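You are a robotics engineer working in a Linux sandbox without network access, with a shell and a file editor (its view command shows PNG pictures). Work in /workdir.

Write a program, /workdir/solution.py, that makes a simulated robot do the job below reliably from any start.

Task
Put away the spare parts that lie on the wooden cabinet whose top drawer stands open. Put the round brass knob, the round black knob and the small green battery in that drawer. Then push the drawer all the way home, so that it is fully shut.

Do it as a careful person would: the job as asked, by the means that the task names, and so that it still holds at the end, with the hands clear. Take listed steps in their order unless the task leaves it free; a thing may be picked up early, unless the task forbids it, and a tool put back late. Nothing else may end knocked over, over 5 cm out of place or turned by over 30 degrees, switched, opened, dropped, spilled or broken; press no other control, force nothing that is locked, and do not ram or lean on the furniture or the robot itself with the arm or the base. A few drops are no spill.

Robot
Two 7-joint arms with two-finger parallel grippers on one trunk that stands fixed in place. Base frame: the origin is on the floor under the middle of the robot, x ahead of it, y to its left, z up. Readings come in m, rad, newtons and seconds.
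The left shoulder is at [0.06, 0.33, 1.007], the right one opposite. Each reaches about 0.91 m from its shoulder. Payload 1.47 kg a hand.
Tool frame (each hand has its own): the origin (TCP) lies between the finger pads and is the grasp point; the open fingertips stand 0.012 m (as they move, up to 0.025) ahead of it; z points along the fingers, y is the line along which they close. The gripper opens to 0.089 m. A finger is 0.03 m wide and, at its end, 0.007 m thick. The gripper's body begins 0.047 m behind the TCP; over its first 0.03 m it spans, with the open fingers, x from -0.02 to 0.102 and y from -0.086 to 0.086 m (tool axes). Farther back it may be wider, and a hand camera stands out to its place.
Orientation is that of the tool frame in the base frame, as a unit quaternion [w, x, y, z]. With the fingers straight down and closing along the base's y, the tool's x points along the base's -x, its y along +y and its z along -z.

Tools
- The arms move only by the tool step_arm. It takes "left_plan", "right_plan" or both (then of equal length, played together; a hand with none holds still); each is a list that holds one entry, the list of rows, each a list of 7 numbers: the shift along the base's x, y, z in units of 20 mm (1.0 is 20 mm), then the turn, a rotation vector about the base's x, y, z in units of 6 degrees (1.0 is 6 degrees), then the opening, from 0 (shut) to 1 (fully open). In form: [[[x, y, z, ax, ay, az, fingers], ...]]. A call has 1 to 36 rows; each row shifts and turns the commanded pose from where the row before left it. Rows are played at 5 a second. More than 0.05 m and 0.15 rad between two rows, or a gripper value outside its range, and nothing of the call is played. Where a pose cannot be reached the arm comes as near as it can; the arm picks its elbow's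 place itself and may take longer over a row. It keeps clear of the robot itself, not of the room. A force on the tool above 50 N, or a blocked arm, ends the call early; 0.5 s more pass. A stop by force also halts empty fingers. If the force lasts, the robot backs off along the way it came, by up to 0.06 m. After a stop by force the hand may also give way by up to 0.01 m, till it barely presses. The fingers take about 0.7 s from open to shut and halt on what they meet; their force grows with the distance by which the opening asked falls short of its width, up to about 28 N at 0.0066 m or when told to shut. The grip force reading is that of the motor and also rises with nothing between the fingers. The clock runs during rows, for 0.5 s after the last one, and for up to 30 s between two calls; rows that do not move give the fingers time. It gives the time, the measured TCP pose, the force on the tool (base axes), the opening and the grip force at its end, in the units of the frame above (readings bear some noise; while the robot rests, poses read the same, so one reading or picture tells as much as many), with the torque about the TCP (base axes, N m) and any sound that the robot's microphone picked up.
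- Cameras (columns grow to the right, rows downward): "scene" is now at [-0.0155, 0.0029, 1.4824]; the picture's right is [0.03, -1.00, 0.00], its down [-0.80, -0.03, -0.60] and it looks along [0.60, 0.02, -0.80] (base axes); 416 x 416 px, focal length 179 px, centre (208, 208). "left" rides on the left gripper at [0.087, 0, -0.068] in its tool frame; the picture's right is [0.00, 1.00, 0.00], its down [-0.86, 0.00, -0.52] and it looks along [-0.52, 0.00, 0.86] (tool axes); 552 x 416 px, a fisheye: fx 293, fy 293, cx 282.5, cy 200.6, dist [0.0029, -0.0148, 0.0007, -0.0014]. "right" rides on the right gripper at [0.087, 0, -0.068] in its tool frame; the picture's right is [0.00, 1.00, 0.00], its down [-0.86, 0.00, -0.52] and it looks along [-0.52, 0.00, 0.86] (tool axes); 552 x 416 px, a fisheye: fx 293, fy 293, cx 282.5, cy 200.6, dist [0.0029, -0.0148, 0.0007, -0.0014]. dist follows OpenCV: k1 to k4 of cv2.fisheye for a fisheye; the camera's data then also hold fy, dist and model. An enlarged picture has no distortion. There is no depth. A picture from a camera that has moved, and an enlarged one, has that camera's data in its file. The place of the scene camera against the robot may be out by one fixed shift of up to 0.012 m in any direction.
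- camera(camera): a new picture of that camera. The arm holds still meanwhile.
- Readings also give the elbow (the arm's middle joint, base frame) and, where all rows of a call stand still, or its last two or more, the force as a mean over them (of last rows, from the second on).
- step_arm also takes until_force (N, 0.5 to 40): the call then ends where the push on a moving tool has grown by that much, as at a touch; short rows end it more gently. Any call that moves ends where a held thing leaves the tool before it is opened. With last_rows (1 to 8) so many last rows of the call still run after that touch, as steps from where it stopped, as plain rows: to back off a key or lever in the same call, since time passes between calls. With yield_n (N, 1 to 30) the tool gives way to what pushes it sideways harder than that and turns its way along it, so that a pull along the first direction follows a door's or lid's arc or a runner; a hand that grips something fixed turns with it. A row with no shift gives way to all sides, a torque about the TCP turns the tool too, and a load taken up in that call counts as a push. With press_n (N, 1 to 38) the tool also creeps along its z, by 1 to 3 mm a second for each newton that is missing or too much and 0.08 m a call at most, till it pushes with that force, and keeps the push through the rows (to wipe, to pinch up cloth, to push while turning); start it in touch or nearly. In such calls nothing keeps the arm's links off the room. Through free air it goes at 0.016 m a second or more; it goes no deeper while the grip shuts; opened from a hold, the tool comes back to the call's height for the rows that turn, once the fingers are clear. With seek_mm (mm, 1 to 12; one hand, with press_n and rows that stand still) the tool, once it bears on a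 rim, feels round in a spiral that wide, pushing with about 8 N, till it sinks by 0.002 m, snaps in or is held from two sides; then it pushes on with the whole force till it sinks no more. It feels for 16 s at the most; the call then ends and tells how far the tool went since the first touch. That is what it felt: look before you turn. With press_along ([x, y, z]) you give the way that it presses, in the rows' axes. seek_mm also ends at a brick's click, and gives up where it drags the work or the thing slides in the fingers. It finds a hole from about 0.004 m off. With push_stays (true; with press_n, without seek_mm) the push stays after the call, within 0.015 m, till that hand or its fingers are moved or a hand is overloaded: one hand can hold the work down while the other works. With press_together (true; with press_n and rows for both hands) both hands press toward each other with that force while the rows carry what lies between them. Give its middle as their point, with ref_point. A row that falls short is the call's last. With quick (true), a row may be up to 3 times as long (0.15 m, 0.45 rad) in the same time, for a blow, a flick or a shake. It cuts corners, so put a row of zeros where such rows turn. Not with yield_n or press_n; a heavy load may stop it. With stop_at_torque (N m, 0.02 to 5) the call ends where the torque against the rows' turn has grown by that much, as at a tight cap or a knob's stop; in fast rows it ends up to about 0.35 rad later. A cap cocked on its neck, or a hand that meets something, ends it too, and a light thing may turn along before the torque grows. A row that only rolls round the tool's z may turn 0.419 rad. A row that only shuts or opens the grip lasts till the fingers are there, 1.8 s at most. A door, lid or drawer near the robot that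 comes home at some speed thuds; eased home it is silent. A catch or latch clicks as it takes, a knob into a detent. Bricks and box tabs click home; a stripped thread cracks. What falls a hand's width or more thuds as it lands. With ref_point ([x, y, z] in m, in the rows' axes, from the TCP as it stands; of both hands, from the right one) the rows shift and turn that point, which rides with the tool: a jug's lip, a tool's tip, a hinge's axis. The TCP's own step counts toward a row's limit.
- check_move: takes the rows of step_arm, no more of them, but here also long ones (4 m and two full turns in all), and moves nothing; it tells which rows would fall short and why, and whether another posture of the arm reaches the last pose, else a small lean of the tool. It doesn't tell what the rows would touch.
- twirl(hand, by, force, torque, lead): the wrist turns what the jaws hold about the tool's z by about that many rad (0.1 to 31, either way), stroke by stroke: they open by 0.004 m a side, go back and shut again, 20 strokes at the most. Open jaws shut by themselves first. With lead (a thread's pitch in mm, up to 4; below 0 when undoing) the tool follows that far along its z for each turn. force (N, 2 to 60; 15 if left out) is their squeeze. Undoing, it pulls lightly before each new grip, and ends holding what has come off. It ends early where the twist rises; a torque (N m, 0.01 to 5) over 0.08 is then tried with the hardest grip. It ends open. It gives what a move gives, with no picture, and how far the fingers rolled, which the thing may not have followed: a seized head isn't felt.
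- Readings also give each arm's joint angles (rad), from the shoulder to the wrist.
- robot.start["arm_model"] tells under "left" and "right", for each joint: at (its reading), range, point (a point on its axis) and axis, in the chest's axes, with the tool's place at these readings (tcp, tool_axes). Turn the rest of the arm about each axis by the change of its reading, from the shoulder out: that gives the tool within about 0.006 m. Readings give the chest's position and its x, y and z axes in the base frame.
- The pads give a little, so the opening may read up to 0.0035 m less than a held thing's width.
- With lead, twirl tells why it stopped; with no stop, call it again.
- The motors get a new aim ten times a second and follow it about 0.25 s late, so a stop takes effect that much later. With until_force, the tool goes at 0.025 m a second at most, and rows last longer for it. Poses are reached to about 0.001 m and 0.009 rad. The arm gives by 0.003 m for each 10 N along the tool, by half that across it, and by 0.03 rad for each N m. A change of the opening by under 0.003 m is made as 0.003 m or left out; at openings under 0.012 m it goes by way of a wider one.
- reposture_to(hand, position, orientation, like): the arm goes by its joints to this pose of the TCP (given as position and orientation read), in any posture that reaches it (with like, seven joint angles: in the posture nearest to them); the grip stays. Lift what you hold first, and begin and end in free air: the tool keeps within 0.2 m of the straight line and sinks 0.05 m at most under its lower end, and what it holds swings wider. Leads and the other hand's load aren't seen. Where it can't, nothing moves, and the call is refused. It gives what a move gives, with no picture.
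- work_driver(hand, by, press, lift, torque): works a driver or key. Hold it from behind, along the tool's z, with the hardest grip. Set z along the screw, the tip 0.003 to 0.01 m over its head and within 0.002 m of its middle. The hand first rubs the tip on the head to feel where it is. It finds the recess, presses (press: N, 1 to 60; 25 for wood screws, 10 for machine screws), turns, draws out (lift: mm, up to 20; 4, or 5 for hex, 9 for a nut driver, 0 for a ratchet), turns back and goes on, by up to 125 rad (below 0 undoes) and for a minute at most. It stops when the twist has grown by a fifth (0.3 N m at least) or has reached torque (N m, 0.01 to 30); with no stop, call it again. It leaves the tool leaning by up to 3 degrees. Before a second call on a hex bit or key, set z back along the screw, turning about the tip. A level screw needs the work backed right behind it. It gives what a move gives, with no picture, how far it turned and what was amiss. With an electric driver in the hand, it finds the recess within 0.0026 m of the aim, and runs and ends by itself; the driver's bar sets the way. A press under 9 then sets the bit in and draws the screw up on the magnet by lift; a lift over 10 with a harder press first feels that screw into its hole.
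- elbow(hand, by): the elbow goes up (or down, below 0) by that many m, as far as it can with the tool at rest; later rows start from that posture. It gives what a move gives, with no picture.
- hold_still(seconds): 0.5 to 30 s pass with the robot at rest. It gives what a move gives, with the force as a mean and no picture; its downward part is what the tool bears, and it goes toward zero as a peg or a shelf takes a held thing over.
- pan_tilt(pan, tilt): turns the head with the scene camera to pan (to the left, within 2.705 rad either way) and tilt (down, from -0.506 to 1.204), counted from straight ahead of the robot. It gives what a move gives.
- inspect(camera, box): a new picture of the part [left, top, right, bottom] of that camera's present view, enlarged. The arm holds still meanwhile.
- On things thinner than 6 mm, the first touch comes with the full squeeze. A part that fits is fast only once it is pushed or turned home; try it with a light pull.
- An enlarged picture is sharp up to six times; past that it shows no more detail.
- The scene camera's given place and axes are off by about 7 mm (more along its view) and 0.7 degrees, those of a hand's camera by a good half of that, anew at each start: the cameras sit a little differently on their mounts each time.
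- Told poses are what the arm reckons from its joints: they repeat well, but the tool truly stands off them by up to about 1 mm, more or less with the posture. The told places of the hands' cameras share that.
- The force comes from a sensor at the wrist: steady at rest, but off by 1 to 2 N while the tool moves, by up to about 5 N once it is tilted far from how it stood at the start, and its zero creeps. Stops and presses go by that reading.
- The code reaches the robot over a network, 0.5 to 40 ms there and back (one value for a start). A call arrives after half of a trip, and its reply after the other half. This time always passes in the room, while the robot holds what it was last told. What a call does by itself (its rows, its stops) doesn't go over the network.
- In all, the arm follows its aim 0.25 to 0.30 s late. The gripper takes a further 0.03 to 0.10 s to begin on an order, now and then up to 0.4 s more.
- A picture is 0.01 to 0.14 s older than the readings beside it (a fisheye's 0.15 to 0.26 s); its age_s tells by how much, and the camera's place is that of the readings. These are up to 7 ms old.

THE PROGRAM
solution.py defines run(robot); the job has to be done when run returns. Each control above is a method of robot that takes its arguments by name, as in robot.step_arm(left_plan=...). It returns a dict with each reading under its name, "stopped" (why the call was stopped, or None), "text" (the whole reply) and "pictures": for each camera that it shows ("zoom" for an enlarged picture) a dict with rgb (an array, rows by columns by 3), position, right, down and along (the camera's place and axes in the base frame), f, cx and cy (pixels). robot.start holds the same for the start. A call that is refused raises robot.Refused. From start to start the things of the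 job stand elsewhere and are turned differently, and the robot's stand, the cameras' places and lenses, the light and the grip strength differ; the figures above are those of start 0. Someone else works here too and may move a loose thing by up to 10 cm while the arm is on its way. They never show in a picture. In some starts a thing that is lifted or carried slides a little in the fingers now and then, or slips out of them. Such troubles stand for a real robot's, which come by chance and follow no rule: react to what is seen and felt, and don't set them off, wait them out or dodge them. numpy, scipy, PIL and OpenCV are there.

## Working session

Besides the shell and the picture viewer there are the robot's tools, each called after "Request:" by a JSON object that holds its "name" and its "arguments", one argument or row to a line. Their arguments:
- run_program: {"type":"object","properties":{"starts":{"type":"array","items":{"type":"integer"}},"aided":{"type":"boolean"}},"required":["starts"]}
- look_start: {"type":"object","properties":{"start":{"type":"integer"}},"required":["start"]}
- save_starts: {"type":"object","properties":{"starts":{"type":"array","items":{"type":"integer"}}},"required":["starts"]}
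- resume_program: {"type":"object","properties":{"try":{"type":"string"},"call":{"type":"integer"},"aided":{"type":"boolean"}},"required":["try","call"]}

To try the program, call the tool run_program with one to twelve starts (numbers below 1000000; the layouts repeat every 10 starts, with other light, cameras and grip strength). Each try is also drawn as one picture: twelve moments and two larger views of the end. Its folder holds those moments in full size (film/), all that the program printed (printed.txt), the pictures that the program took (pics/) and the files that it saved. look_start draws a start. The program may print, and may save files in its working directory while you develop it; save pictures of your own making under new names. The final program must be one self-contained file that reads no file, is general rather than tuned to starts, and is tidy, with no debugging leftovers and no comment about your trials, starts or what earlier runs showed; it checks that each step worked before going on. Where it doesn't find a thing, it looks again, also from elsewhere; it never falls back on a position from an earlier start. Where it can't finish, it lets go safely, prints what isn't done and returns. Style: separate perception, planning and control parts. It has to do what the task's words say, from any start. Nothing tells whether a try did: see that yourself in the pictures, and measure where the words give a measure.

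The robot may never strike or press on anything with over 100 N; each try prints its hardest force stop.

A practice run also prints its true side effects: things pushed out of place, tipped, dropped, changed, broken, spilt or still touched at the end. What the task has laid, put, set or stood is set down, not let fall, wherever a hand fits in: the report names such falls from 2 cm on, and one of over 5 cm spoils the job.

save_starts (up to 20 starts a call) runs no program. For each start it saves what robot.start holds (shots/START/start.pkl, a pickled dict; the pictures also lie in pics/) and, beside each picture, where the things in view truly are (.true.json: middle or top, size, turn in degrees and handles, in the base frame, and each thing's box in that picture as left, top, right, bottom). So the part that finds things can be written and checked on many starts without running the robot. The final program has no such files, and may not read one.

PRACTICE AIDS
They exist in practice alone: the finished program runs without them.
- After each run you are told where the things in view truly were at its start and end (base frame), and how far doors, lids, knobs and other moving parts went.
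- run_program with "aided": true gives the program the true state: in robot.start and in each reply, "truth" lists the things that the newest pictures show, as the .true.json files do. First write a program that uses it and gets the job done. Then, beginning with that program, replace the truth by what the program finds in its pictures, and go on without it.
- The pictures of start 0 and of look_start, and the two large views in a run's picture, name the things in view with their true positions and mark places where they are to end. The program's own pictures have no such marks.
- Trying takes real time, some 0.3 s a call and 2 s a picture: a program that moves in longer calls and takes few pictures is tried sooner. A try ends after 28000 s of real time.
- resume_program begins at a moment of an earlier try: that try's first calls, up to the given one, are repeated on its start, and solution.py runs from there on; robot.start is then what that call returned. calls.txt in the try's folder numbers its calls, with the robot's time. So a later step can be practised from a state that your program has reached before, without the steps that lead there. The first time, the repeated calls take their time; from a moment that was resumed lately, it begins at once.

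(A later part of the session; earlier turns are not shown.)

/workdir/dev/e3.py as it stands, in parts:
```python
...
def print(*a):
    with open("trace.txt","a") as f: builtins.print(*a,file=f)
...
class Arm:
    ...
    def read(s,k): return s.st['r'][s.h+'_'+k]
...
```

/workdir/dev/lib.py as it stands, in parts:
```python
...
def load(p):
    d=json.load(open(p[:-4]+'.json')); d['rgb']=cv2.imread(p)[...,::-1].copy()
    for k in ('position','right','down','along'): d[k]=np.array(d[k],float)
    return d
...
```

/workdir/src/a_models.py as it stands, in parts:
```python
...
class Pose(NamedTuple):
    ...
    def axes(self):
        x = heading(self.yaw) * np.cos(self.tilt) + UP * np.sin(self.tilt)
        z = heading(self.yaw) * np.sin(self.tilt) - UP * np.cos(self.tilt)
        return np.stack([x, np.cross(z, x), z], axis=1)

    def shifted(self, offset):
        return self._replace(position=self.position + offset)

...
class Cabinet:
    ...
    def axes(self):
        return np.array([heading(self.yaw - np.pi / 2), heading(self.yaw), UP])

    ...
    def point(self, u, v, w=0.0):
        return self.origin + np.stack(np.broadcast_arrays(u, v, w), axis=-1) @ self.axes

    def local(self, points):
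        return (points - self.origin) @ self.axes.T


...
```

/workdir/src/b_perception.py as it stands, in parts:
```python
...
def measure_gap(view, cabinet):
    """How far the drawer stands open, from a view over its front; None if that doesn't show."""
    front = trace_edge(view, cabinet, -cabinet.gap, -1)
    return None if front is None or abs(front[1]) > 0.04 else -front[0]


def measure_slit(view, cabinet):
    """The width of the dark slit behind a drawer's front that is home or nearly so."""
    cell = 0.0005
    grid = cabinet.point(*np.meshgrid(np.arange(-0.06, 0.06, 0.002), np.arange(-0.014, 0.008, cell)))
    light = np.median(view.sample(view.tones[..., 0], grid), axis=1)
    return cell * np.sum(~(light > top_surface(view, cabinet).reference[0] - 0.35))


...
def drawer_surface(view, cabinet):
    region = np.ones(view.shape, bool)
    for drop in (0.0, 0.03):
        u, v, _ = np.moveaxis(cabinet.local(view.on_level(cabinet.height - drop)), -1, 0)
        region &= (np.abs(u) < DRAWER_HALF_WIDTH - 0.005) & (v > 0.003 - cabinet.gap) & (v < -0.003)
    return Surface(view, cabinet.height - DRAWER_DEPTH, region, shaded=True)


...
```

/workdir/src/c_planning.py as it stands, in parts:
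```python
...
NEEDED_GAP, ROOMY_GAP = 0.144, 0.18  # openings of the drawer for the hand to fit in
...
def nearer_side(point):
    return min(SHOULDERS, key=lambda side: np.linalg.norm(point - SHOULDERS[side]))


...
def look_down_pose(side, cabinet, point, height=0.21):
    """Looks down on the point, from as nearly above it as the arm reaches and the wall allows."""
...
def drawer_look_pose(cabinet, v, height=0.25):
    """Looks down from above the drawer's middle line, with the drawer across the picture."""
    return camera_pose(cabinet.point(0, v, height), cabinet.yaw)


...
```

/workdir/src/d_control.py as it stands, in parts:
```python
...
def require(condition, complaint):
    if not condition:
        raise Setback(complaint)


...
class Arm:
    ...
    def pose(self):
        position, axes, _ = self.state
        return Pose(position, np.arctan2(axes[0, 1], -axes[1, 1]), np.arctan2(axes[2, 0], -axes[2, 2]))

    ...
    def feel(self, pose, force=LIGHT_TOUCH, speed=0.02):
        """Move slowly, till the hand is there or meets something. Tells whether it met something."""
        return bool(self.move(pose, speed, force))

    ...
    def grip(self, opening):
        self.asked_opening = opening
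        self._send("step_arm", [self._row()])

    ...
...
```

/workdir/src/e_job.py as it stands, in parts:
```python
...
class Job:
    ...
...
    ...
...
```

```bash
        retreat, rest = retreat_pose(self.side, self.pose), rest_pose(self.side)
        if self.pose.position[2] < retreat.position[2]:
            self.move(retreat)
        x, y, z, w = Rotation.from_matrix(rest.axes).as_quat().tolist()
        goal = {"position": rest.position.tolist(), "orientation": [w, x, y, z], "like": REST_JOINTS}
        try:
            self.rig.call("reposture_to", hand=self.side, **goal)
        except self.rig.robot.Refused:
            self.move(rest)
        if distance(self.pose, rest) > 0.05:
            raise Blocked(f"the {self.side} arm didn't get out of the way")
        self.resting = True

    def look(self):
        """A picture of the hand's camera; the open fingertips in it tell where that camera sits."""
        self.rig.call("hold_still", seconds=0.5)
        picture = self.rig.call("camera", camera=self.side)["pictures"][self.side]
        if self.state.opening > 0.05:
            shift = mount_shift_from_fingertips(View(picture, self.state))
            if shift is not None:
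                self.mount_shifts.append(shift)
        return View(picture, self.state, np.median(self.mount_shifts, axis=0) if self.mount_shifts else None)

    def look_from(self, pose):
        self.travel(pose, FULL_OPENING)
        return self.look()
EOF
cat > src/e_job.py <<'EOF'


# =============================================================================
# The job
# =============================================================================

HEAD_POSES = ((0.0, 0.8), (0.35, 0.8), (-0.35, 0.8), (0.0, 0.6))
TRIES_PER_PART = 10


class Job:
    def __init__(self, robot):
        self.rig = Rig(robot)
        self.cabinet = None
        self.cabinet_from_head = None  # as the head's camera sees it, with that camera's errors
        self.places = {}  # where parts were last seen on the top
        self.stored = {}  # where parts lie in the drawer
        self.tries = Counter()
        self.failed_grasps = {part: [] for part in PARTS}
        self.complaints = {}
        self.calibrated = set()
        self.shut = False

    def run(self):
        self.persist(self.locate_cabinet, HEAD_POSES)
        self.persist(self.widen_drawer, (0.0, 0.006, -0.006))
        for _ in range(2):  # the second round checks that nothing is left on the top
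            self.survey()
            self.put_parts_away()
        self.persist(self.shut_drawer, (20.0, 36.0, 36.0))

    def undone(self):
        lines = [
            f"the {part.name} isn't known to be in the drawer ({self.complaints.get(part, 'not got to')})"
            for part in PARTS
            if part not in self.stored
        ]
        return lines if self.shut else [*lines, "the drawer isn't known to be shut"]

    # ---- Recovering ---------------------------------------------------------

    def persist(self, step, variants):
        """Try the step with one variant after another, till it works."""
        for variant in variants[:-1]:
            try:
                return step(variant)
            except Setback as setback:
                self.recover(setback)
        return step(variants[-1])

    def recover(self, setback):
        self.withdraw()
        if isinstance(setback, Blocked):
            self.rig.active.rest()

    def withdraw(self):
        """Set down what the hand holds on whatever is under it, and lift the hand clear."""
        arm = self.rig.active
        if self.cabinet is None:
            return
        if arm.holding:
            arm.feel(arm.pose.at_height(self.cabinet.height - DRAWER_DEPTH))
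            arm.release()
        for force in (6.0, 15.0):
            if arm.pose.position[2] < self.cabinet.height + CLEAR_HEIGHT - 0.01:
                arm.feel(arm.pose.at_height(self.cabinet.height + CLEAR_HEIGHT), force, speed=0.025)

    def use(self, side):
        """Take that arm; the first time, show its camera the fingertips against bare wood."""
        arm = self.rig.take(side)
        if side not in self.calibrated:
            self.calibrated.add(side)
            for spot in search_spots(self.cabinet)[:3]:
                if not arm.mount_shifts:
                    arm.look_from(look_down_pose(side, self.cabinet, spot))
        return arm

    # ---- The cabinet --------------------------------------------------------

    def locate_cabinet(self, head_pose):
        self.rig.rest_arms()
        self.rig.turn_head(*head_pose)
        rough = spot_cabinet(self.rig.head_view())
        require(rough is not None, "no open drawer is in sight")
        self.cabinet = self.cabinet_from_head = rough
        arm = self.use(nearer_side(rough.handle))
        views = [arm.look_from(drawer_look_pose(rough, v)) for v in (0.02, -rough.gap - 0.03)]
        self.refine_cabinet(views, rough.height)
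        self.refine_cabinet(views, self.feel_height(arm, top_surface(views[0], self.cabinet).clutter()))

    def refine_cabinet(self, views, height):
        guess = replace(self.cabinet, origin=self.cabinet.point(0, 0, height - self.cabinet.height))
        cabinet = measure_cabinet(*views, guess)
        require(cabinet is not None, "the drawer's edges and handle don't show")
        self.cabinet = cabinet

    def feel_height(self, arm, clutter):
        """Touch the top; a height other than the expected one has to be felt twice."""
        heights = [self.cabinet.height]
        for pose in touch_poses(arm.side, self.cabinet, clutter)[:3]:
            arm.travel(pose, opening=0.0)
            touched = arm.feel(pose.at_height(self.cabinet.height - 0.03), force=3.0, speed=0.015)
            height = arm.pose.position[2] - fingertip_reach(0.0)
            arm.travel(pose)
            if touched and any(abs(height - other) < 0.004 for other in heights):
                return height
            heights.append(height)
        raise Setback("the cabinet's top wasn't felt")

    def widen_drawer(self, aim_off):
        """Pull the drawer out till the hand fits in to set things down."""
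        arm = self.use(nearer_side(self.cabinet.handle))
        pull, inward = extra_pull(self.cabinet), self.cabinet.axes[1]
        if pull > 0.004:
            grip = handle_pose(arm.side, self.cabinet).shifted(aim_off * inward)
            arm.travel(grip.at_height(self.cabinet.height + 0.045), opening=0.03)
            require(not arm.feel(grip), "the fingers met something on the way to the handle")
            arm.grip(0.0)
            require(arm.holding, "the fingers missed the handle")
            arm.feel(grip.shifted(-(pull + aim_off) * inward), force=36.0)
            arm.grip(0.03)
            bar_v = self.cabinet.local(arm.pose.position)[1]
            self.cabinet = replace(self.cabinet, gap=-bar_v - self.cabinet.handle_offset)
            self.withdraw()
        self.take_stock()
        require(self.cabinet.gap > NEEDED_GAP, "the drawer doesn't open far enough for the hand")

    def take_stock(self, share=0.5):
        """Look into the drawer, from that share of the way to its front: its opening and what it holds."""
        arm = self.rig.active
        spot = self.cabinet.point(0, -share * self.cabinet.gap)
        view = arm.look_from(look_down_pose(arm.side, self.cabinet, spot, height=0.24))
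        gap = measure_gap(view, self.cabinet)
        if gap is not None:
            self.cabinet = replace(self.cabinet, gap=gap)
        surface = drawer_surface(view, self.cabinet)
        for part in PARTS:
            sighting = None if part in self.places else surface.find(part)
            if sighting is not None:
                self.stored[part] = sighting.position

    def shut_drawer(self, force):
        """Push on the handle with shut fingers; without a catch's click, press it home firmly."""
        arm = self.use(nearer_side(self.cabinet.handle))
        inward = self.cabinet.axes[1]
        start = handle_pose(arm.side, self.cabinet).shifted(-0.035 * inward - 0.003 * UP)
        beyond_home = start.shifted((self.cabinet.gap + 0.035) * inward)
        arm.travel(start.at_height(self.cabinet.height + CLEAR_HEIGHT), opening=0.0)
        require(not arm.feel(start, speed=0.025), "the fingers met something in front of the drawer")
        arm.feel(beyond_home, force, speed=0.025 if force < 30 else 0.005)
        if not self.rig.heard("click"):
            arm.feel(beyond_home, 36.0, speed=0.005)
        left_open = (beyond_home.position - arm.pose.position) @ inward - 0.019
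        self.cabinet = replace(self.cabinet, gap=max(left_open, 0.0))
        arm.travel(arm.pose.shifted(-0.03 * inward))
        arm.travel(arm.pose.at_height(self.cabinet.height + CLEAR_HEIGHT))
        view = arm.look_from(drawer_look_pose(self.cabinet, -0.003, height=0.21))
        slit = measure_slit(view, self.cabinet)
        if slit > 0.012:
            self.cabinet = replace(self.cabinet, gap=measure_gap(view, self.cabinet) or self.cabinet.gap)
        require(slit < 0.004 and left_open < 0.01, "the drawer stays ajar")
        self.shut = True

    # ---- The parts ----------------------------------------------------------

    def survey(self):
        """Look over the top from the head, and note the parts that lie there."""
        self.rig.rest_arms()
        box = box_round_top(self.rig.head_view(), self.cabinet_from_head)
        surface = top_surface(self.rig.enlarged_head_view(box), self.cabinet_from_head)
        for part in PARTS:
            sighting = surface.find(part)
            if sighting is not None:
                self.places[part] = sighting.position
                self.stored.pop(part, None)

    def put_parts_away(self):
        """Store the parts nearest to the drawer first; one that gives trouble waits its turn."""

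        def rank(part):
            depth = self.cabinet.local(self.places[part])[1] if part in self.places else 0.0
            return self.tries[part] // 3, depth

        while waiting := [p for p in PARTS if p not in self.stored and self.tries[p] < TRIES_PER_PART]:
            part = min(waiting, key=rank)
            self.tries[part] += 1
            try:
                found = self.find_on_top(part)
                if found is not None:
                    self.pick_up(part, *found)
                    self.stow(part)
            except Setback as setback:
                self.complaints[part] = str(setback)
                self.recover(setback)

    def find_on_top(self, part):
        """The part's sighting and the clutter round it, or None if it turns out to be in the drawer."""
        if part in self.places and (found := self.look_for(part, self.places.pop(part))):
            return found
        for share in (0.5, 0.9):
            self.take_stock(share)
            if part in self.stored:
                return None
        self.survey()
        spots = [self.places.pop(part)] if part in self.places else []
        for spot in spots + search_spots(self.cabinet):
            if found := self.look_for(part, spot):
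                return found
        self.tries[part] += TRIES_PER_PART // 2
        raise Setback("it is nowhere to be seen")

    def look_for(self, part, spot):
        """Look down on the spot, and again from above the part if that lies off to a side."""
        for _ in range(3):
            arm = self.use(nearer_side(spot))
            surface = top_surface(arm.look_from(look_down_pose(arm.side, self.cabinet, spot)), self.cabinet)
            sighting = surface.find(part)
            if sighting is None:
                return None
            off_centre = np.linalg.norm((sighting.position - spot)[:2]) > 0.06
            spot = self.places[part] = sighting.position
            if not off_centre:
                break
        return sighting, surface.clutter(without=sighting)

    def choose_grasp(self, part, sighting, clutter):
        grasps = plan_grasps(sighting, clutter, self.cabinet, self.rig.active.side, self.failed_grasps[part])
        require(grasps, "it lies out of reach")
        if grasps[0].side != self.rig.active.side:
            self.withdraw()
        arm = self.use(grasps[0].side)
        for grasp in [grasp for grasp in grasps if grasp.side == arm.side][:10]:
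            if arm.can_follow(grasp.hover, grasp.pose, grasp.lifted):
                return grasp
            self.failed_grasps[part].append(grasp)
        raise Blocked("the arm can't take up a grasp on it")

    def hover_over(self, part, sighting, clutter):
        """Bring the open hand over the part, till two looks in a row agree on how it lies."""
        for _ in range(5):
            grasp = self.choose_grasp(part, sighting, clutter)
            arm = self.rig.active
            arm.travel(grasp.hover, grasp.opening)
            seen = top_surface(arm.look(), self.cabinet).find(part)
            require(seen is not None, "it has gone from under the hand")
            self.places[part] = seen.position
            if has_stayed(sighting, seen):
                return corrected(grasp, sighting, seen), seen
            require(distance(sighting, seen) < 0.025, "it has moved")
            sighting = seen
        raise Setback("it doesn't lie still")

    def pick_up(self, part, sighting, clutter):
        grasp, sighting = self.hover_over(part, sighting, clutter)
        arm, failed = self.rig.active, self.failed_grasps[part]
        arm.feel(grasp.pose)
        if distance(arm.pose, grasp.pose) > 0.004:
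            failed.append(grasp)
            raise Setback("the fingers met something on the way down")
        require(top_surface(arm.look(), self.cabinet).still_shows(part, sighting), "it has moved")
        arm.grip(0.0)
        askew = arm.state.opening > grasp.width + 0.003 and len(failed) < 2
        if askew or not arm.holding:
            failed.append(grasp)
            arm.grip(grasp.opening)
            raise Setback("the fingers didn't get a good hold")

    def stow(self, part):
        """Carry the held part to the drawer and set it down on the floor."""
        arm, origin = self.rig.active, self.rig.active.pose
        lifted = origin.shifted(LIFT * UP)
        routes = plan_routes(arm.side, self.cabinet, lifted, list(self.stored.values()))
        try:
            arm.carry(lifted)
            landed = any(self.lower_along(route, aim) for route, aim in zip(routes, (0.0, -0.004, 0.004)))
            if not landed:
                arm.carry(lifted)
                arm.carry(origin, LIGHT_TOUCH)
        except Setback:
            del self.places[part]
            if self.cabinet.local(arm.pose.position)[1] > 0:
                self.places[part] = arm.pose.position
            raise
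        arm.release()
        require(landed, "the hand didn't get down to the drawer's floor")
        del self.places[part]
        self.stored[part] = arm.pose.at_height(self.cabinet.height - DRAWER_DEPTH).position
        arm.feel(arm.pose.shifted(0.035 * UP), speed=0.025)
        arm.asked_opening = 0.04
        self.withdraw()
        self.take_stock()

    def lower_along(self, route, aim_off):
        """Whether the held part has come to rest on the floor; if not, the hand is back over the top."""
        arm = self.rig.active
        brink, above, entry, floor = (pose.shifted(aim_off * self.cabinet.axes[1]) for pose in route)
        for pose in (brink, above, entry):
            arm.carry(pose)
        arm.carry(floor, LIGHT_TOUCH)
        if distance(arm.pose, floor) < 0.062:
            return True
        for pose in (above, brink):
            arm.carry(pose)
        return False


def run(robot):
    job = Job(robot)
    for step in (job.run, job.withdraw, job.rig.rest_arms):
        try:
            step()
        except (Setback, robot.Refused) as trouble:
            print(f"Had to stop: {trouble}.")
    for line in job.undone():
        print(f"Not done: {line}.")
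    if not job.undone():
        print("The two knobs and the battery are in the drawer, and it is shut.")
EOF
cat > dev/wrap.py <<'EOF'


# ---- DEV ONLY: tracing ----
import pickle, functools, time as _time
_LOG = []
def _t(*a):
    with open("trace.txt", "a") as f: print(*a, file=f)
def _fmt(x):
    if isinstance(x, Sighting): return f"S(st{[p.stances.index(x.stance) for p in PARTS if x.stance in p.stances][0]} {np.round(x.position,4).tolist()} yaw{np.degrees(x.yaw):.0f} q{x.quality:.2f})"
    if isinstance(x, Pose): return f"P({np.round(x.position,4).tolist()} y{np.degrees(x.yaw):.0f} t{np.degrees(x.tilt):.0f})"
    if isinstance(x, Grasp): return f"G({x.side} {_fmt(x.pose)} w{x.width:.3f} o{x.opening:.3f})"
    if isinstance(x, Part): return x.name
    if isinstance(x, Cabinet): return f"C({np.round(x.origin,4).tolist()} yaw{np.degrees(x.yaw):.1f} gap{x.gap:.4f} h{x.handle_offset:.4f})"
    if isinstance(x, np.ndarray): return str(np.round(x,4).tolist()) if x.size<4 else f"arr{x.shape}"
    if isinstance(x, (tuple, list)): return "("+", ".join(map(_fmt,x))+")" if len(x)<5 else f"list{len(x)}"
    if isinstance(x, (float, np.floating)): return f"{x:.4f}"
    if isinstance(x, (str,int,bool,np.bool_,type(None),Exception)): return str(x)
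    return "."
_STACK = []
def _wrap(f, enter=False):
    @functools.wraps(f)
    def g(*a, **k):
        if enter: _t(">", f.__name__, *map(_fmt, a[1:])); _STACK.append(f.__name__+" "+(a[1].name if len(a)>1 and isinstance(a[1],Part) else ""))
        try: r = f(*a, **k)
        finally:
            if enter: _STACK.pop()
        if not enter: _t("  =", f.__name__, *[s for s in map(_fmt, a) if s!="." and not s.startswith(("C(","arr"))], "->", _fmt(r))
        return r
    return g
for _n in "spot_cabinet measure_cabinet measure_gap measure_slit mount_shift_from_fingertips extra_pull".split(): globals()[_n] = _wrap(globals()[_n])
for _n in ("find", "still_shows"): setattr(Surface, _n, _wrap(getattr(Surface, _n)))
for _n in ("choose_grasp", "feel_height"): setattr(Job, _n, _wrap(getattr(Job, _n)))
for _n in "recover locate_cabinet widen_drawer take_stock shut_drawer survey look_for hover_over pick_up stow".split(): setattr(Job, _n, _wrap(getattr(Job, _n), True))
_call = Rig.call
def _traced(self, name, **k):
    r = _call(self, name, **k); R = self.readings
    side = k.get("hand") or next((s for s in SHOULDERS if s+"_plan" in k), None)
    if name == "check_move": _t("   check", r["text"][:150])
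    elif side:
        _t(f"   {R['clock']:.1f} {name[:5]} {side[0]} n{len(k.get(side+'_plan',[[]])[0])} g{k.get('until_force','')}", _fmt(self.arms[side].pose), "w", R[side+"_width"], "F", R[side+"_force"], "q", np.round(R[side+"_joint angles"],1).tolist(), (r["stopped"] or "")[:75], r.get("heard",""))
    elif name in ("camera", "inspect"):
        cam = k["camera"]; _t("   picture", len(_LOG), cam, *[f"{t['name'][:5]}{t['centre']}" for t in r.get("truth",[]) if t['name'] in ('cabinet knob','black knob','fresh battery')])
        _LOG.append(dict(tag=(_STACK or [""])[-1], cam=cam, pic=r["pictures"]["zoom" if name=="inspect" else cam], truth={t["name"]: t for t in r.get("truth", [])}, cab=None if _JOB[0].cabinet is None else vars(_JOB[0].cabinet), read={a: b for a, b in R.items() if a.startswith(("left", "right"))}))
    return r
Rig.call = _traced
_JOB = []
_init = Job.__init__
def _init2(self, robot): _init(self, robot); _JOB[:] = [self]; _LOG.clear()
Job.__init__ = _init2
_run = run
def run(robot):
    try: _run(robot)
    finally: pickle.dump(_LOG, open("log.pkl", "wb"))
EOF
cat > build.sh <<'EOF'
#!/bin/sh
cd /workdir
cat src/a_models.py src/b_perception.py src/c_planning.py src/d_control.py src/e_job.py > solution.py
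[ "$1" = dev ] && cat dev/wrap.py >> solution.py
python3 -c "import solution" && wc -l solution.py
EOF
chmod +x build.sh; ./build.sh dev
cat > dev/t_misc.py <<'EOF'
src=open('dev/t_vis.py').read(); exec(src[:src.index("if __name__")])
for run in RUNS:
    L=pickle.load(open(run+'/log.pkl','rb')); T=true_cab(L); sh=shifts(L); E={e['tag']:e for e in L}
    pull=min(0.06,(T.point(-0.303,-0.1375)[0]-0.165)/0.7071)
    g=measure_gap(view_of(E['inside'],sh['right']),replace(T,gap=0.13+pull))
    cov=[]
    for i,e in enumerate(L):
        if e['tag'].startswith('at '):
            p=NAMES[e['tag'][3:]]; f=top_surface(view_of(L[i-1],sh[e['cam']]),T).find(p); S=top_surface(view_of(e,sh[e['cam']]),T)
            if f is not None:
                pl=S._silhouette(f)&S.searched; cov.append(f"{p.colour[:3]}{p.stances.index(f.stance)} {S.colours[p.colour][pl].mean():.2f}")
    print(run[-6:],'gap',g and round(g-pull,4),'slit',measure_slit(view_of(E['shut'],sh['right']),T),cov)
EOF
python3 dev/t_misc.py
```

```text
1321 solution.py
start0 gap 0.1284 slit 0.0025 ['bla1 0.97', 'bra0 0.91', 'gre0 0.85']
start3 gap 0.1216 slit 0.0025 ['bla2 0.97', 'bra0 0.92', 'gre0 0.88']
start1 gap 0.1229 slit 0.0025 ['bla0 0.95', 'bra0 0.94', 'gre0 0.85']
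start2 gap 0.1199 slit 0.0035 ['bla2 0.91', 'bra0 0.92', 'gre0 0.85']
start4 gap None slit 0.002 ['bla2 0.98', 'bra0 0.88', 'gre0 0.83']
start5 gap 0.1204 slit 0.0025 ['bla0 0.88', 'bra0 0.93', 'gre0 0.88']
start6 gap 0.1226 slit 0.0015 ['bla0 0.89', 'bra0 0.87', 'gre0 0.87']
start7 gap 0.1095 slit 0.003 ['bla0 0.94', 'bra0 0.86', 'gre0 0.87']
start8 gap 0.1225 slit 0.003 ['bla0 0.94', 'bra0 0.86', 'gre0 0.87']
start9 gap 0.1093 slit 0.003 ['bla0 0.91', 'bra2 0.90', 'bra2 0.92', 'gre0 0.89']
```

```bash
cd /workdir && python3 - <<'EOF'
import pickle
s=pickle.load(open('shots/0/start.pkl','rb'))
m=s['arm_model']['right']; print(m.keys() if isinstance(m,dict) else type(m))
print([j['range'] for j in m['joints']] if 'joints' in m else m)
s=open('src/e_job.py').read()
s=s.replace('''            arm.feel(grip.shifted(-(pull + aim_off) * inward), force=36.0)
            arm.grip(0.03)
            bar_v = self.cabinet.local(arm.pose.position)[1]
            self.cabinet = replace(self.cabinet, gap=-bar_v - self.cabinet.handle_offset)
            self.withdraw()
        self.take_stock()
        require(self.cabinet.gap > NEEDED_GAP, "the drawer doesn't open far enough for the hand")

    def take_stock(self, share=0.5):
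        """Look into the drawer, from that share of the way to its front: its opening and what it holds."""
        arm = self.rig.active
        spot = self.cabinet.point(0, -share * self.cabinet.gap)
        view = arm.look_from(look_down_pose(arm.side, self.cabinet, spot, height=0.24))
        gap = measure_gap(view, self.cabinet)
        if gap is not None:
            self.cabinet = replace(self.cabinet, gap=gap)
        surface = drawer_surface(view, self.cabinet)
''','''            arm.feel(grip.shifted(-(pull + aim_off) * inward), force=36.0)
            arm.grip(0.03)
            bar_v = self.cabinet.local(arm.pose.position)[1]
            self.cabinet = replace(self.cabinet, gap=-bar_v - self.cabinet.handle_offset)
            self.withdraw()
            self.measure_opening(arm)
        require(self.cabinet.gap > NEEDED_GAP, "the drawer doesn't open far enough for the hand")

    def measure_opening(self, arm):
        view = arm.look_from(drawer_look_pose(self.cabinet, -self.cabinet.gap - 0.015))
        gap = measure_gap(view, self.cabinet)
        if gap is not None:
            self.cabinet = replace(self.cabinet, gap=gap)

    def take_stock(self, share=0.5):
        """Look into the drawer from that share of the way to its front, and note the parts in it."""
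        arm = self.rig.active
        spot = self.cabinet.point(0, -share * self.cabinet.gap)
        view = arm.look_from(look_down_pose(arm.side, self.cabinet, spot, height=0.24))
        surface = drawer_surface(view, self.cabinet)
''')
s=s.replace('''        arm = self.use(nearer_side(self.cabinet.handle))
        inward = self.cabinet.axes[1]
        start =''','''        arm = self.use(nearer_side(self.cabinet.handle))
        self.measure_opening(arm)
        inward = self.cabinet.axes[1]
        start =''')
s=s.replace('''        slit = measure_slit(view, self.cabinet)
        if slit > 0.012:
            self.cabinet = replace(self.cabinet, gap=measure_gap(view, self.cabinet) or self.cabinet.gap)
        require(slit < 0.004 and left_open < 0.01, "the drawer stays ajar")
''','''        require(measure_slit(view, self.cabinet) < 0.0052 and left_open < 0.01, "the drawer stays ajar")
''')
open('src/e_job.py','w').write(s)
EOF
./build.sh dev
```

```text
dict_keys(['at', 'range', 'point', 'axis', 'slides', 'tcp', 'tool_axes'])
{'at': [1.04161, -0.35046, -0.35797, 1.72683, -0.12357, 1.74358, -2.46144], 'range': [[-3.05433, 3.05433], [-2.02458, 2.05949], [-3.05433, 3.05433], [-0.05236, 3.15905], [-3.05433, 3.05433], [-1.65806, 3.10669], [-3.05433, 3.05433]], 'point': [[0.06, -0.33, 0.0], [0.06, -0.33, 0.0], [0.0092, -0.4168, 0.2752], [0.0484, -0.3863, 0.2921], [0.3059, -0.1891, 0.4267], [0.3059, -0.1891, 0.4267], [0.365, -0.1413, 0.3297]], 'axis': [[0.0, 0.0, 1.0], [-0.8632, 0.5049, 0.0], [-0.1733, -0.2964, 0.9392], [-0.6423, 0.7569, 0.1203], [0.7644, 0.6214, 0.1718], [-0.6306, 0.7761, -0.0012], [0.0007, -0.001, -1.0]], 'slides': [False, False, False, False, False, False, False], 'tcp': [0.3651, -0.1414, 0.1799], 'tool_axes': [[-1.0, -0.0022, -0.0007], [-0.0022, 1.0,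 -0.001], [0.0007, -0.001, -1.0]]}
1322 solution.py
```

Request:
{"name": "run_program", "arguments": {
  "starts": [0,3],
  "aided": true
}}

```text
start 0: the program ran to its end; ended at 217 s after 130 calls; force stops 0; side effects: none; picture: runs/007_start0/film.png
truly, at the start (base frame, m): cabinet knob middle [0.612, 0.118, 0.892], turned 110.0 degrees; bar drawer cabinet top drawer middle [0.557, 0.036, 0.757], slid to 0.12 (shut 0.0, open 0.44); fresh battery middle [0.374, 0.177, 0.884], turned -60.0 degrees; black knob middle [0.662, 0.052, 0.892], turned -170.0 degrees; flat pencil middle [0.574, 0.303, 0.879], turned 135.0 degrees
truly, at the end (base frame, m): cabinet knob middle [0.552, 0.066, 0.745], turned 127.0 degrees; bar drawer cabinet top drawer middle [0.642, 0.121, 0.757], slid to -0.0 (shut 0.0, open 0.44); fresh battery middle [0.436, 0.157, 0.74], turned -17.0 degrees; black knob middle [0.611, 0.002, 0.745], turned 161.0 degrees; flat pencil middle [0.574, 0.303, 0.879], turned 135.0 degrees
truly, parts that move: bar drawer cabinet top drawer slides from 0 (shut) to 440 (open) mm: 120 at the start, -0 to 154.3 on the way, -0 at the end; bar drawer cabinet middle drawer slides from 0 (shut) to 440 (open) mm: 0 at the start, 0 to 0 on the way, 0 at the end
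The two knobs and the battery are in the drawer, and it is shut.

start 3: the program ran to its end; ended at 227 s after 122 calls; force stops 0; side effects: none; picture: runs/007_start3/film.png
truly, at the start (base frame, m): cabinet knob middle [0.81, 0.163, 0.892], turned 66.0 degrees; bar drawer cabinet top drawer middle [0.663, 0.072, 0.757], slid to 0.12 (shut 0.0, open 0.44); fresh battery middle [0.689, 0.389, 0.884], turned -70.0 degrees; black knob middle [0.6, 0.078, 0.892], turned 163.0 degrees
truly, at the end (base frame, m): cabinet knob middle [0.687, 0.057, 0.748], turned 63.0 degrees; bar drawer cabinet top drawer middle [0.748, 0.157, 0.757], slid to -0.0 (shut 0.0, open 0.44); fresh battery middle [0.553, 0.2, 0.74], turned -20.0 degrees; black knob middle [0.635, 0.112, 0.748], turned 163.0 degrees
truly, parts that move: bar drawer cabinet top drawer slides from 0 (shut) to 440 (open) mm: 120 at the start, -0 to 177.9 on the way, -0 at the end; bar drawer cabinet middle drawer slides from 0 (shut) to 440 (open) mm: 0 at the start, 0 to 0 on the way, 0 at the end
The two knobs and the battery are in the drawer, and it is shut.
```

```bash
cd /workdir && cut -c1-210 runs/007_start0/trace.txt | head -150
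```

```text
> locate_cabinet (0.0000, 0.8000)
   3.5 repos l n0 g P([0.3294, 0.5503, 1.1202] y39 t-0) w 0.0888 F [-0.1, 0.1, 0.0] q [-0.7, -0.4, -0.0, 2.0, 0.0, 1.6, -0.0]  
   7.0 repos r n0 g P([0.3296, -0.5499, 1.12] y-39 t0) w 0.0888 F [0.3, -0.2, 0.0] q [-0.7, -0.4, -0.0, 2.0, 0.0, 1.5, -0.0]  
   picture 0 scene cabin[0.612, 0.118, 0.892] fresh[0.374, 0.177, 0.884] black[0.662, 0.052, 0.892]
  = spot_cabinet -> C([0.4934, -0.0141, 0.876] yaw45.0 gap0.1100 h0.0600)
   16.3 step_ r n24 g P([0.6039, 0.1007, 0.9828] y38 t30) w 0.0888 F [-0.3, -0.1, 0.4] q [0.1, 0.5, 0.7, 1.6, -0.6, 0.6, 0.4]  
   picture 1 right cabin[0.612, 0.118, 0.892] fresh[0.374, 0.177, 0.884] black[0.662, 0.052, 0.892]
  = mount_shift_from_fingertips -> None
   19.2 step_ r n6 g P([0.4597, 0.1593, 0.984] y51 t30) w 0.0888 F [-0.3, -0.3, -0.3] q [0.0, 0.3, 0.9, 1.9, -0.5, 0.5, 0.3]  
   picture 2 right cabin[0.612, 0.118, 0.892] fresh[0.374, 0.177, 0.884] black[0.662, 0.052, 0.892]
  = mount_shift_from_fingertips -> [-0.0019, -0.0031, 0.0076]
   22.3 step_ r n7 g P([0.478, -0.0297, 1.0241] y45 t30) w 0.0888 F [-0.1, 0.3, -0.3] q [-0.3, -0.3, 0.8, 2.3, 0.6, 0.6, -0.6]  
   picture 3 right cabin[0.612, 0.118, 0.892] fresh[0.374, 0.177, 0.884] black[0.662, 0.052, 0.892]
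  = mount_shift_from_fingertips -> None
   25.0 step_ r n6 g P([0.3654, -0.1415, 1.0233] y45 t30) w 0.0888 F [-0.1, -0.1, 0.1] q [-0.1, -0.9, 0.5, 2.7, 0.7, 0.9, -0.8]  
   picture 4 right cabin[0.612, 0.118, 0.892] fresh[0.374, 0.177, 0.884] black[0.662, 0.052, 0.892]
  = mount_shift_from_fingertips -> None
  = measure_gap -> 0.1222
  = measure_cabinet -> C([0.4962, -0.0227, 0.876] yaw45.3 gap0.1222 h0.0540)
   28.5 step_ r n8 g P([0.5182, -0.002, 0.9562] y36 t-0) w 0.0 F [0.1, 0.0, 0.0] q [-0.2, 0.5, 1.0, 1.6, -0.5, 1.2, 0.3]  
   33.0 step_ r n36 g3.0 P([0.5174, -0.0026, 0.9005] y36 t0) w 0.0 F [-0.4, 0.0, 0.5] q [-0.2, 0.6, 1.0, 1.7, -0.5, 1.1, 0.3] stopped in row 20 (right hand): the force on the tool changed by as much as 
   33.9 step_ r n2 g P([0.5176, -0.0006, 0.9558] y36 t-0) w 0.0 F [-0.3, -0.5, -0.1] q [-0.2, 0.5, 1.0, 1.6, -0.4, 1.2, 0.3]  
  = feel_height -> 0.8762
  = measure_gap -> 0.1223
  = measure_cabinet -> C([0.4962, -0.0227, 0.8762] yaw45.3 gap0.1223 h0.0540)
> widen_drawer 0.0000
  = extra_pull -> 0.0238
   36.6 step_ r n11 g P([0.3722, -0.1483, 0.9223] y-45 t-0) w 0.03 F [-0.4, -0.2, -0.2] q [-0.4, -0.5, 0.9, 2.5, 0.4, 1.0, 1.0]  
   40.4 step_ r n16 g4.0 P([0.3719, -0.1475, 0.8594] y-45 t-0) w 0.03 F [0.0, -0.6, -0.1] q [-0.5, -0.3, 1.0, 2.6, 0.4, 0.8, 1.0]  
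   41.5 step_ r n1 g P([0.3728, -0.1477, 0.8597] y-44 t-0) w 0.0096 F [2.3, 0.0, 0.2] q [-0.5, -0.3, 1.0, 2.6, 0.4, 0.8, 1.0]  
   43.5 step_ r n7 g36.0 P([0.3557, -0.165, 0.8596] y-44 t-0) w 0.0096 F [1.9, 2.0, 1.2] q [-0.4, -0.4, 0.9, 2.6, 0.5, 0.8, 0.9]  
   44.4 step_ r n1 g P([0.355, -0.1657, 0.8589] y-45 t-0) w 0.0303 F [-0.4, -0.1, 0.0] q [-0.4, -0.4, 0.9, 2.6, 0.5, 0.8, 0.9]  
   48.9 step_ r n20 g6.0 P([0.3543, -0.1654, 0.9569] y-45 t0) w 0.0303 F [-0.4, -0.3, -0.1] q [-0.3, -0.6, 0.7, 2.5, 0.4, 1.2, 0.9]  
   52.0 step_ r n13 g P([0.3537, -0.1672, 1.0233] y46 t30) w 0.0888 F [-0.8, 0.4, -0.5] q [0.3, -0.9, 0.1, 2.8, 0.4, 0.8, -0.6]  
   picture 5 right cabin[0.612, 0.118, 0.892] fresh[0.374, 0.177, 0.884] black[0.662, 0.052, 0.892]
  = mount_shift_from_fingertips -> None
  = measure_gap -> 0.1494
> survey
   54.6 step_ r n5 g P([0.4272, -0.1252, 1.0673] y29 t-1) w 0.0888 F [0.0, 0.2, -0.2] q [0.1, -0.2, 0.4, 2.0, 0.1, 1.4, -0.1]  
   57.0 repos r n0 g P([0.331, -0.5491, 1.1201] y-39 t0) w 0.0888 F [-0.2, -0.2, -0.3] q [-0.7, -0.4, 0.0, 2.0, 0.0, 1.6, 0.0]  
   picture 6 scene cabin[0.612, 0.118, 0.892] fresh[0.374, 0.177, 0.884] black[0.662, 0.052, 0.892]
   picture 7 scene cabin[0.612, 0.118, 0.892] fresh[0.374, 0.177, 0.884] black[0.662, 0.052, 0.892]
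  = find brass knob -> S(st0 [0.6111, 0.1293, 0.876] yaw0 q0.86)
  = find black knob -> S(st2 [0.6695, 0.0644, 0.876] yaw4 q0.85)
  = find green battery -> S(st0 [0.3766, 0.1884, 0.876] yaw120 q0.91)
> look_for green battery [0.3766, 0.1884, 0.876]
   61.4 step_ l n18 g P([0.5981, 0.1335, 0.9829] y-20 t30) w 0.0888 F [0.2, 0.0, 0.4] q [-0.2, 0.0, 0.6, 2.2, -0.0, 0.4, 0.0]  
   picture 8 left cabin[0.612, 0.118, 0.892] fresh[0.374, 0.177, 0.884] black[0.662, 0.052, 0.892]
  = mount_shift_from_fingertips -> None
   64.3 step_ l n6 g P([0.4484, 0.1962, 0.9838] y-19 t30) w 0.0888 F [0.3, -0.3, 0.1] q [-0.1, -0.6, 0.4, 2.7, 0.4, 0.5, -0.3]  
   picture 9 left cabin[0.612, 0.118, 0.892] fresh[0.374, 0.177, 0.884] black[0.662, 0.052, 0.892]
  = mount_shift_from_fingertips -> [-0.0017, -0.0022, -0.0034]
   66.6 step_ l n4 g P([0.3381, 0.2061, 0.9832] y-24 t30) w 0.0888 F [-0.1, -0.4, 0.4] q [0.1, -1.1, 0.3, 3.0, 0.5, 0.8, -0.3]  
   picture 10 left cabin[0.612, 0.118, 0.892] fresh[0.374, 0.177, 0.884] black[0.662, 0.052, 0.892]
  = mount_shift_from_fingertips -> None
  = find green battery -> S(st0 [0.3734, 0.1789, 0.8762] yaw120 q0.95)
> pick_up green battery S(st0 [0.3734, 0.1789, 0.8762] yaw120 q0.95) arr(598, 3)
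> hover_over green battery S(st0 [0.3734, 0.1789, 0.8762] yaw120 q0.95) arr(598, 3)
   check every row is in reach
  = choose_grasp green battery S(st0 [0.3734, 0.1789, 0.8762] yaw120 q0.95) -> G(left P([0.3734, 0.1789, 0.9041] y-60 t0) w0.026 o0.054)
   69.7 step_ l n7 g P([0.3732, 0.1784, 0.9541] y-60 t0) w 0.054 F [0.0, 0.0, -0.4] q [0.1, -0.4, 0.3, 2.5, 0.1, 1.1, -0.7]  
   picture 11 left cabin[0.612, 0.118, 0.892] fresh[0.374, 0.177, 0.884] black[0.662, 0.052, 0.892]
  = mount_shift_from_fingertips -> None
  = find green battery -> S(st0 [0.3742, 0.1775, 0.8762] yaw118 q0.89)
   74.0 step_ l n13 g4.0 P([0.3744, 0.177, 0.9035] y-62 t-1) w 0.054 F [0.1, 0.0, 0.0] q [0.1, -0.3, 0.3, 2.6, 0.1, 0.9, -0.7]  
   picture 12 left cabin[0.612, 0.118, 0.892] fresh[0.374, 0.177, 0.884] black[0.662, 0.052, 0.892]
  = mount_shift_from_fingertips -> None
  = still_shows green battery S(st0 [0.3742, 0.1775, 0.8762] yaw118 q0.89) -> True
   76.2 step_ l n1 g P([0.3744, 0.1771, 0.9038] y-62 t-1) w 0.0259 F [0.4, 0.3, -0.2] q [0.1, -0.3, 0.3, 2.6, 0.1, 0.9, -0.7]  
> stow green battery
   77.4 step_ l n3 g P([0.3741, 0.1773, 0.9435] y-62 t-0) w 0.0259 F [0.0, -0.1, -0.5] q [0.1, -0.4, 0.3, 2.5, 0.1, 1.0, -0.7]  
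   79.1 step_ l n6 g P([0.4074, 0.1284, 0.9438] y-20 t0) w 0.0259 F [0.4, -0.2, -0.5] q [0.0, -0.2, 0.5, 2.3, 0.1, 1.0, 0.1]  
   80.9 step_ l n6 g P([0.3222, 0.0437, 0.9436] y-20 t-0) w 0.0259 F [-0.2, 0.0, -0.6] q [0.1, -0.3, 0.7, 2.4, 0.2, 1.0, 0.3]  
   82.2 step_ l n4 g P([0.3237, 0.0433, 0.8764] y-20 t-0) w 0.0259 F [-0.1, 0.2, -0.4] q [0.1, -0.2, 0.7, 2.5, 0.2, 0.8, 0.4]  
   87.7 step_ l n36 g4.0 P([0.3242, 0.0443, 0.7843] y-19 t0) w 0.0259 F [1.1, 1.4, 0.0] q [0.1, 0.1, 0.7, 2.5, -0.2, 0.5, 0.6] stopped in row 25 (left hand): the force on the tool changed by as much as  
   88.8 step_ l n1 g P([0.3237, 0.044, 0.7844] y-19 t0) w 0.0422 F [0.1, 0.0, 0.1] q [0.1, 0.1, 0.7, 2.5, -0.2, 0.5, 0.6]  
   91.0 step_ l n8 g4.0 P([0.3234, 0.0438, 0.8196] y-19 t0) w 0.0422 F [-0.1, -0.2, 0.0] q [0.1, -0.0, 0.8, 2.5, 0.0, 0.6, 0.5]  
   97.1 step_ l n28 g6.0 P([0.3235, 0.0442, 0.9571] y-19 t0) w 0.0389 F [-0.2, 0.2, 0.0] q [0.1, -0.3, 0.6, 2.3, 0.2, 1.1, 0.3]  
> take_stock
   98.8 step_ l n6 g P([0.4153, -0.0461, 1.0147] y-47 t30) w 0.0888 F [-0.4, 0.2, 0.1] q [0.2, -0.2, 0.6, 2.3, 0.2, 0.5, -0.2]  
   picture 13 left cabin[0.612, 0.118, 0.892] fresh[0.321, 0.042, 0.74] black[0.662, 0.052, 0.892]
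  = mount_shift_from_fingertips -> None
  = find green battery -> S(st0 [0.324, 0.0424, 0.7322] yaw163 q0.92)
> look_for black knob [0.6695, 0.0644, 0.876]
   102.3 step_ l n9 g P([0.6313, 0.0805, 0.9834] y-24 t30) w 0.0888 F [0.3, -0.6, 0.2] q [0.0, 0.2, 0.4, 2.0, -0.2, 0.5, 0.1]  
   picture 14 left cabin[0.612, 0.118, 0.892] fresh[0.321, 0.042, 0.74] black[0.662, 0.052, 0.892]
  = mount_shift_from_fingertips -> [-0.0019, -0.002, -0.0036]
  = find black knob -> S(st1 [0.6611, 0.052, 0.8762] yaw0 q0.89)
> pick_up black knob S(st1 [0.6611, 0.052, 0.8762] yaw0 q0.89) arr(261, 3)
> hover_over black knob S(st1 [0.6611, 0.052, 0.8762] yaw0 q0.89) arr(261, 3)
   check every row is in reach
  = choose_grasp black knob S(st1 [0.6611, 0.052, 0.8762] yaw0 q0.89) -> G(left P([0.6611, 0.052, 0.9172] y-20 t0) w0.014 o0.054)
   105.0 step_ l n5 g P([0.6614, 0.0525, 0.9688] y-20 t-0) w 0.0536 F [-0.6, 0.0, 0.6] q [0.3, 0.8, 0.3, 1.0, -0.2, 1.4, 0.2]  
   picture 15 left cabin[0.612, 0.118, 0.892] fresh[0.321, 0.042, 0.74] black[0.662, 0.052, 0.892]
  = mount_shift_from_fingertips -> [-0.0025, -0.0021, -0.0028]
  = find black knob -> S(st2 [0.6583, 0.0547, 0.8762] yaw26 q0.89)
   check every row is in reach
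  = choose_grasp black knob S(st2 [0.6583, 0.0547, 0.8762] yaw26 q0.89) -> G(left P([0.6583, 0.0547, 0.9038] y26 t0) w0.032 o0.060)
   108.1 step_ l n7 g P([0.6592, 0.0545, 0.9543] y26 t-0) w 0.0596 F [0.2, -0.1, -0.2] q [0.3, 0.7, 0.2, 1.0, -0.1, 1.4, 0.9]  
   picture 16 left cabin[0.612, 0.118, 0.892] fresh[0.321, 0.042, 0.74] black[0.662, 0.052, 0.892]
  = mount_shift_from_fingertips -> None
  = find black knob -> S(st0 [0.6609, 0.0518, 0.8762] yaw0 q0.85)
   check every row is in reach
  = choose_grasp black knob S(st0 [0.6609, 0.0518, 0.8762] yaw0 q0.85) -> G(left P([0.6609, 0.0518, 0.9038] y-20 t0) w0.032 o0.060)
   111.4 step_ l n7 g P([0.6606, 0.0517, 0.9533] y-20 t1) w 0.0596 F [0.0, 0.2, -0.2] q [0.2, 0.7, 0.4, 1.1, -0.3, 1.4, 0.2]  
   picture 17 left cabin[0.612, 0.118, 0.892] fresh[0.321, 0.042, 0.74] black[0.662, 0.052, 0.892]
  = mount_shift_from_fingertips -> [-0.0025, -0.0025, -0.0028]
  = find black knob -> S(st0 [0.6613, 0.0526, 0.8762] yaw0 q0.88)
   115.7 step_ l n13 g4.0 P([0.6615, 0.0535, 0.9038] y-20 t0) w 0.0596 F [-0.3, -0.1, -0.1] q [0.2, 0.8, 0.4, 1.2, -0.3, 1.3, 0.2]  
   picture 18 left cabin[0.612, 0.118, 0.892] fresh[0.321, 0.042, 0.74] black[0.662, 0.052, 0.892]
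  = mount_shift_from_fingertips -> [-0.0021, -0.0023, -0.0035]
  = still_shows black knob S(st0 [0.6613, 0.0526, 0.8762] yaw0 q0.88) -> True
   117.9 step_ l n1 g P([0.6615, 0.0532, 0.9042] y-20 t0) w 0.0311 F [-0.1, -0.2, 0.0] q [0.2, 0.8, 0.4, 1.2, -0.3, 1.3, 0.2]  
> stow black knob
   119.1 step_ l n3 g P([0.6624, 0.0528, 0.9441] y-20 t0) w 0.0311 F [0.1, 0.1, -0.5] q [0.2, 0.8, 0.4, 1.0, -0.2, 1.4, 0.2]  
   121.1 step_ l n7 g P([0.5711, -0.0336, 0.944] y-20 t0) w 0.0311 F [0.1, 0.1, -0.5] q [0.3, 0.6, 0.4, 1.3, -0.2, 1.3, 0.4]  
   122.8 step_ l n6 g P([0.4884, -0.119, 0.9435] y-19 t-0) w 0.0311 F [0.0, 0.0, -0.4] q [0.5, 0.6, 0.4, 1.4, -0.2, 1.3, 0.6]  
   124.3 step_ l n4 g P([0.4872, -0.1204, 0.8768] y-20 t-0) w 0.0311 F [0.0, 0.1, -0.6] q [0.5, 0.6, 0.4, 1.5, -0.3, 1.1, 0.6]  
   131.1 step_ l n36 g4.0 P([0.4874, -0.12, 0.7603] y-20 t-0) w 0.0311 F [0.1, 0.1, -0.2] q [0.5, 0.8, 0.4, 1.5, -0.4, 0.9, 0.7] stopped in row 32 (left hand): the force on the tool changed by as much as  
   132.1 step_ l n1 g P([0.4877, -0.1193, 0.7594] y-20 t-0) w 0.0414 F [1.6, 1.9, -1.3] q [0.5, 0.8, 0.4, 1.5, -0.4, 0.9, 0.7]  
   134.2 step_ l n8 g4.0 P([0.4874, -0.1196, 0.7951] y-20 t-0) w 0.0422 F [-0.3, 0.1, -0.5] q [0.5, 0.7, 0.4, 1.5, -0.3, 0.9, 0.7]  
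   141.3 step_ l n33 g6.0 P([0.4868, -0.1205, 0.9572] y-20 t0) w 0.0392 F [-0.3, -0.3, -0.4] q [0.5, 0.6, 0.4, 1.3, -0.2, 1.3, 0.6]  
> take_stock
   143.1 step_ l n6 g P([0.4156, -0.0446, 1.013] y-47 t30) w 0.0884 F [0.1, 0.4, -0.5] q [0.4, -0.2, 0.4, 2.3, 0.2, 0.5, -0.1]  
   picture 19 left cabin[0.612, 0.118, 0.892] fresh[0.321, 0.042, 0.74] black[0.488, -0.121, 0.748]
  = mount_shift_from_fingertips -> None
  = find black knob -> S(st2 [0.4846, -0.1195, 0.7322] yaw126 q0.69)
  = find green battery -> S(st0 [0.323, 0.0424, 0.7322] yaw161 q0.89)
> look_for brass knob [0.6111, 0.1293, 0.876]
   146.6 step_ l n9 g P([0.5724, 0.1442, 0.9841] y-20 t30) w 0.0884 F [0.2, 0.0, 0.2] q [0.1, -0.1, 0.2, 2.3, 0.0, 0.4, -0.0]  
   picture 20 left cabin[0.612, 0.118, 0.892] fresh[0.321, 0.042, 0.74] black[0.488, -0.121, 0.748]
  = mount_shift_from_fingertips -> None
  = find brass knob -> S(st0 [0.6097, 0.1185, 0.8762] yaw0 q0.96)
> pick_up brass knob S(st0 [0.6097, 0.1185, 0.8762] yaw0 q0.96) arr(180, 3)
> hover_over brass knob S(st0 [0.6097, 0.1185, 0.8762] yaw0 q0.96) arr(180, 3)
   check every row is in reach
  = choose_grasp brass knob S(st0 [0.6097, 0.1185, 0.8762] yaw0 q0.96) -> G(left P([0.6097, 0.1185, 0.9038] y-20 t0) w0.032 o0.060)
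   149.5 step_ l n5 g P([0.609, 0.1176, 0.9534] y-20 t0) w 0.0603 F [0.2, -0.1, 0.0] q [0.2, 0.4, 0.3, 1.5, -0.1, 1.2, 0.1]  
   picture 21 left cabin[0.612, 0.118, 0.892] fresh[0.321, 0.042, 0.74] black[0.488, -0.121, 0.748]
  = mount_shift_from_fingertips -> [-0.0027, -0.0025, -0.0027]
  = find brass knob -> S(st0 [0.6105, 0.1182, 0.8762] yaw0 q0.94)
   153.8 step_ l n13 g4.0 P([0.6103, 0.1178, 0.9035] y-20 t-0) w 0.0603 F [-0.1, -0.1, 0.0] q [0.2, 0.5, 0.2, 1.6, -0.1, 1.1, 0.1]  
   picture 22 left cabin[0.612, 0.118, 0.892] fresh[0.321, 0.042, 0.74] black[0.488, -0.121, 0.748]
  = mount_shift_from_fingertips -> [-0.0024, -0.0021, -0.0033]
  = still_shows brass knob S(st0 [0.6105, 0.1182, 0.8762] yaw0 q0.94) -> True
   156.0 step_ l n1 g P([0.6104, 0.118, 0.9038] y-21 t-0) w 0.0311 F [0.2, 0.1, 0.3] q [0.2, 0.5, 0.3, 1.6, -0.1, 1.1, 0.1]  
> stow brass knob
   157.2 step_ l n3 g P([0.6103, 0.1184, 0.943] y-21 t-0) w 0.0311 F [-0.1, -0.4, -1.1] q [0.2, 0.4, 0.3, 1.5, -0.1, 1.2, 0.1]  
   159.1 step_ l n7 g P([0.5107, 0.0276, 0.9443] y-19 t-0) w 0.0311 F [0.3, 0.5, -0.7] q [0.3, 0.3, 0.3, 1.8, -0.1, 1.1, 0.3]  
   161.0 step_ l n7 g P([0.4256, -0.0597, 0.9439] y-20 t-0) w 0.0311 F [0.2, -0.1, -0.5] q [0.4, 0.3, 0.4, 1.8, -0.1, 1.1, 0.6]  
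```

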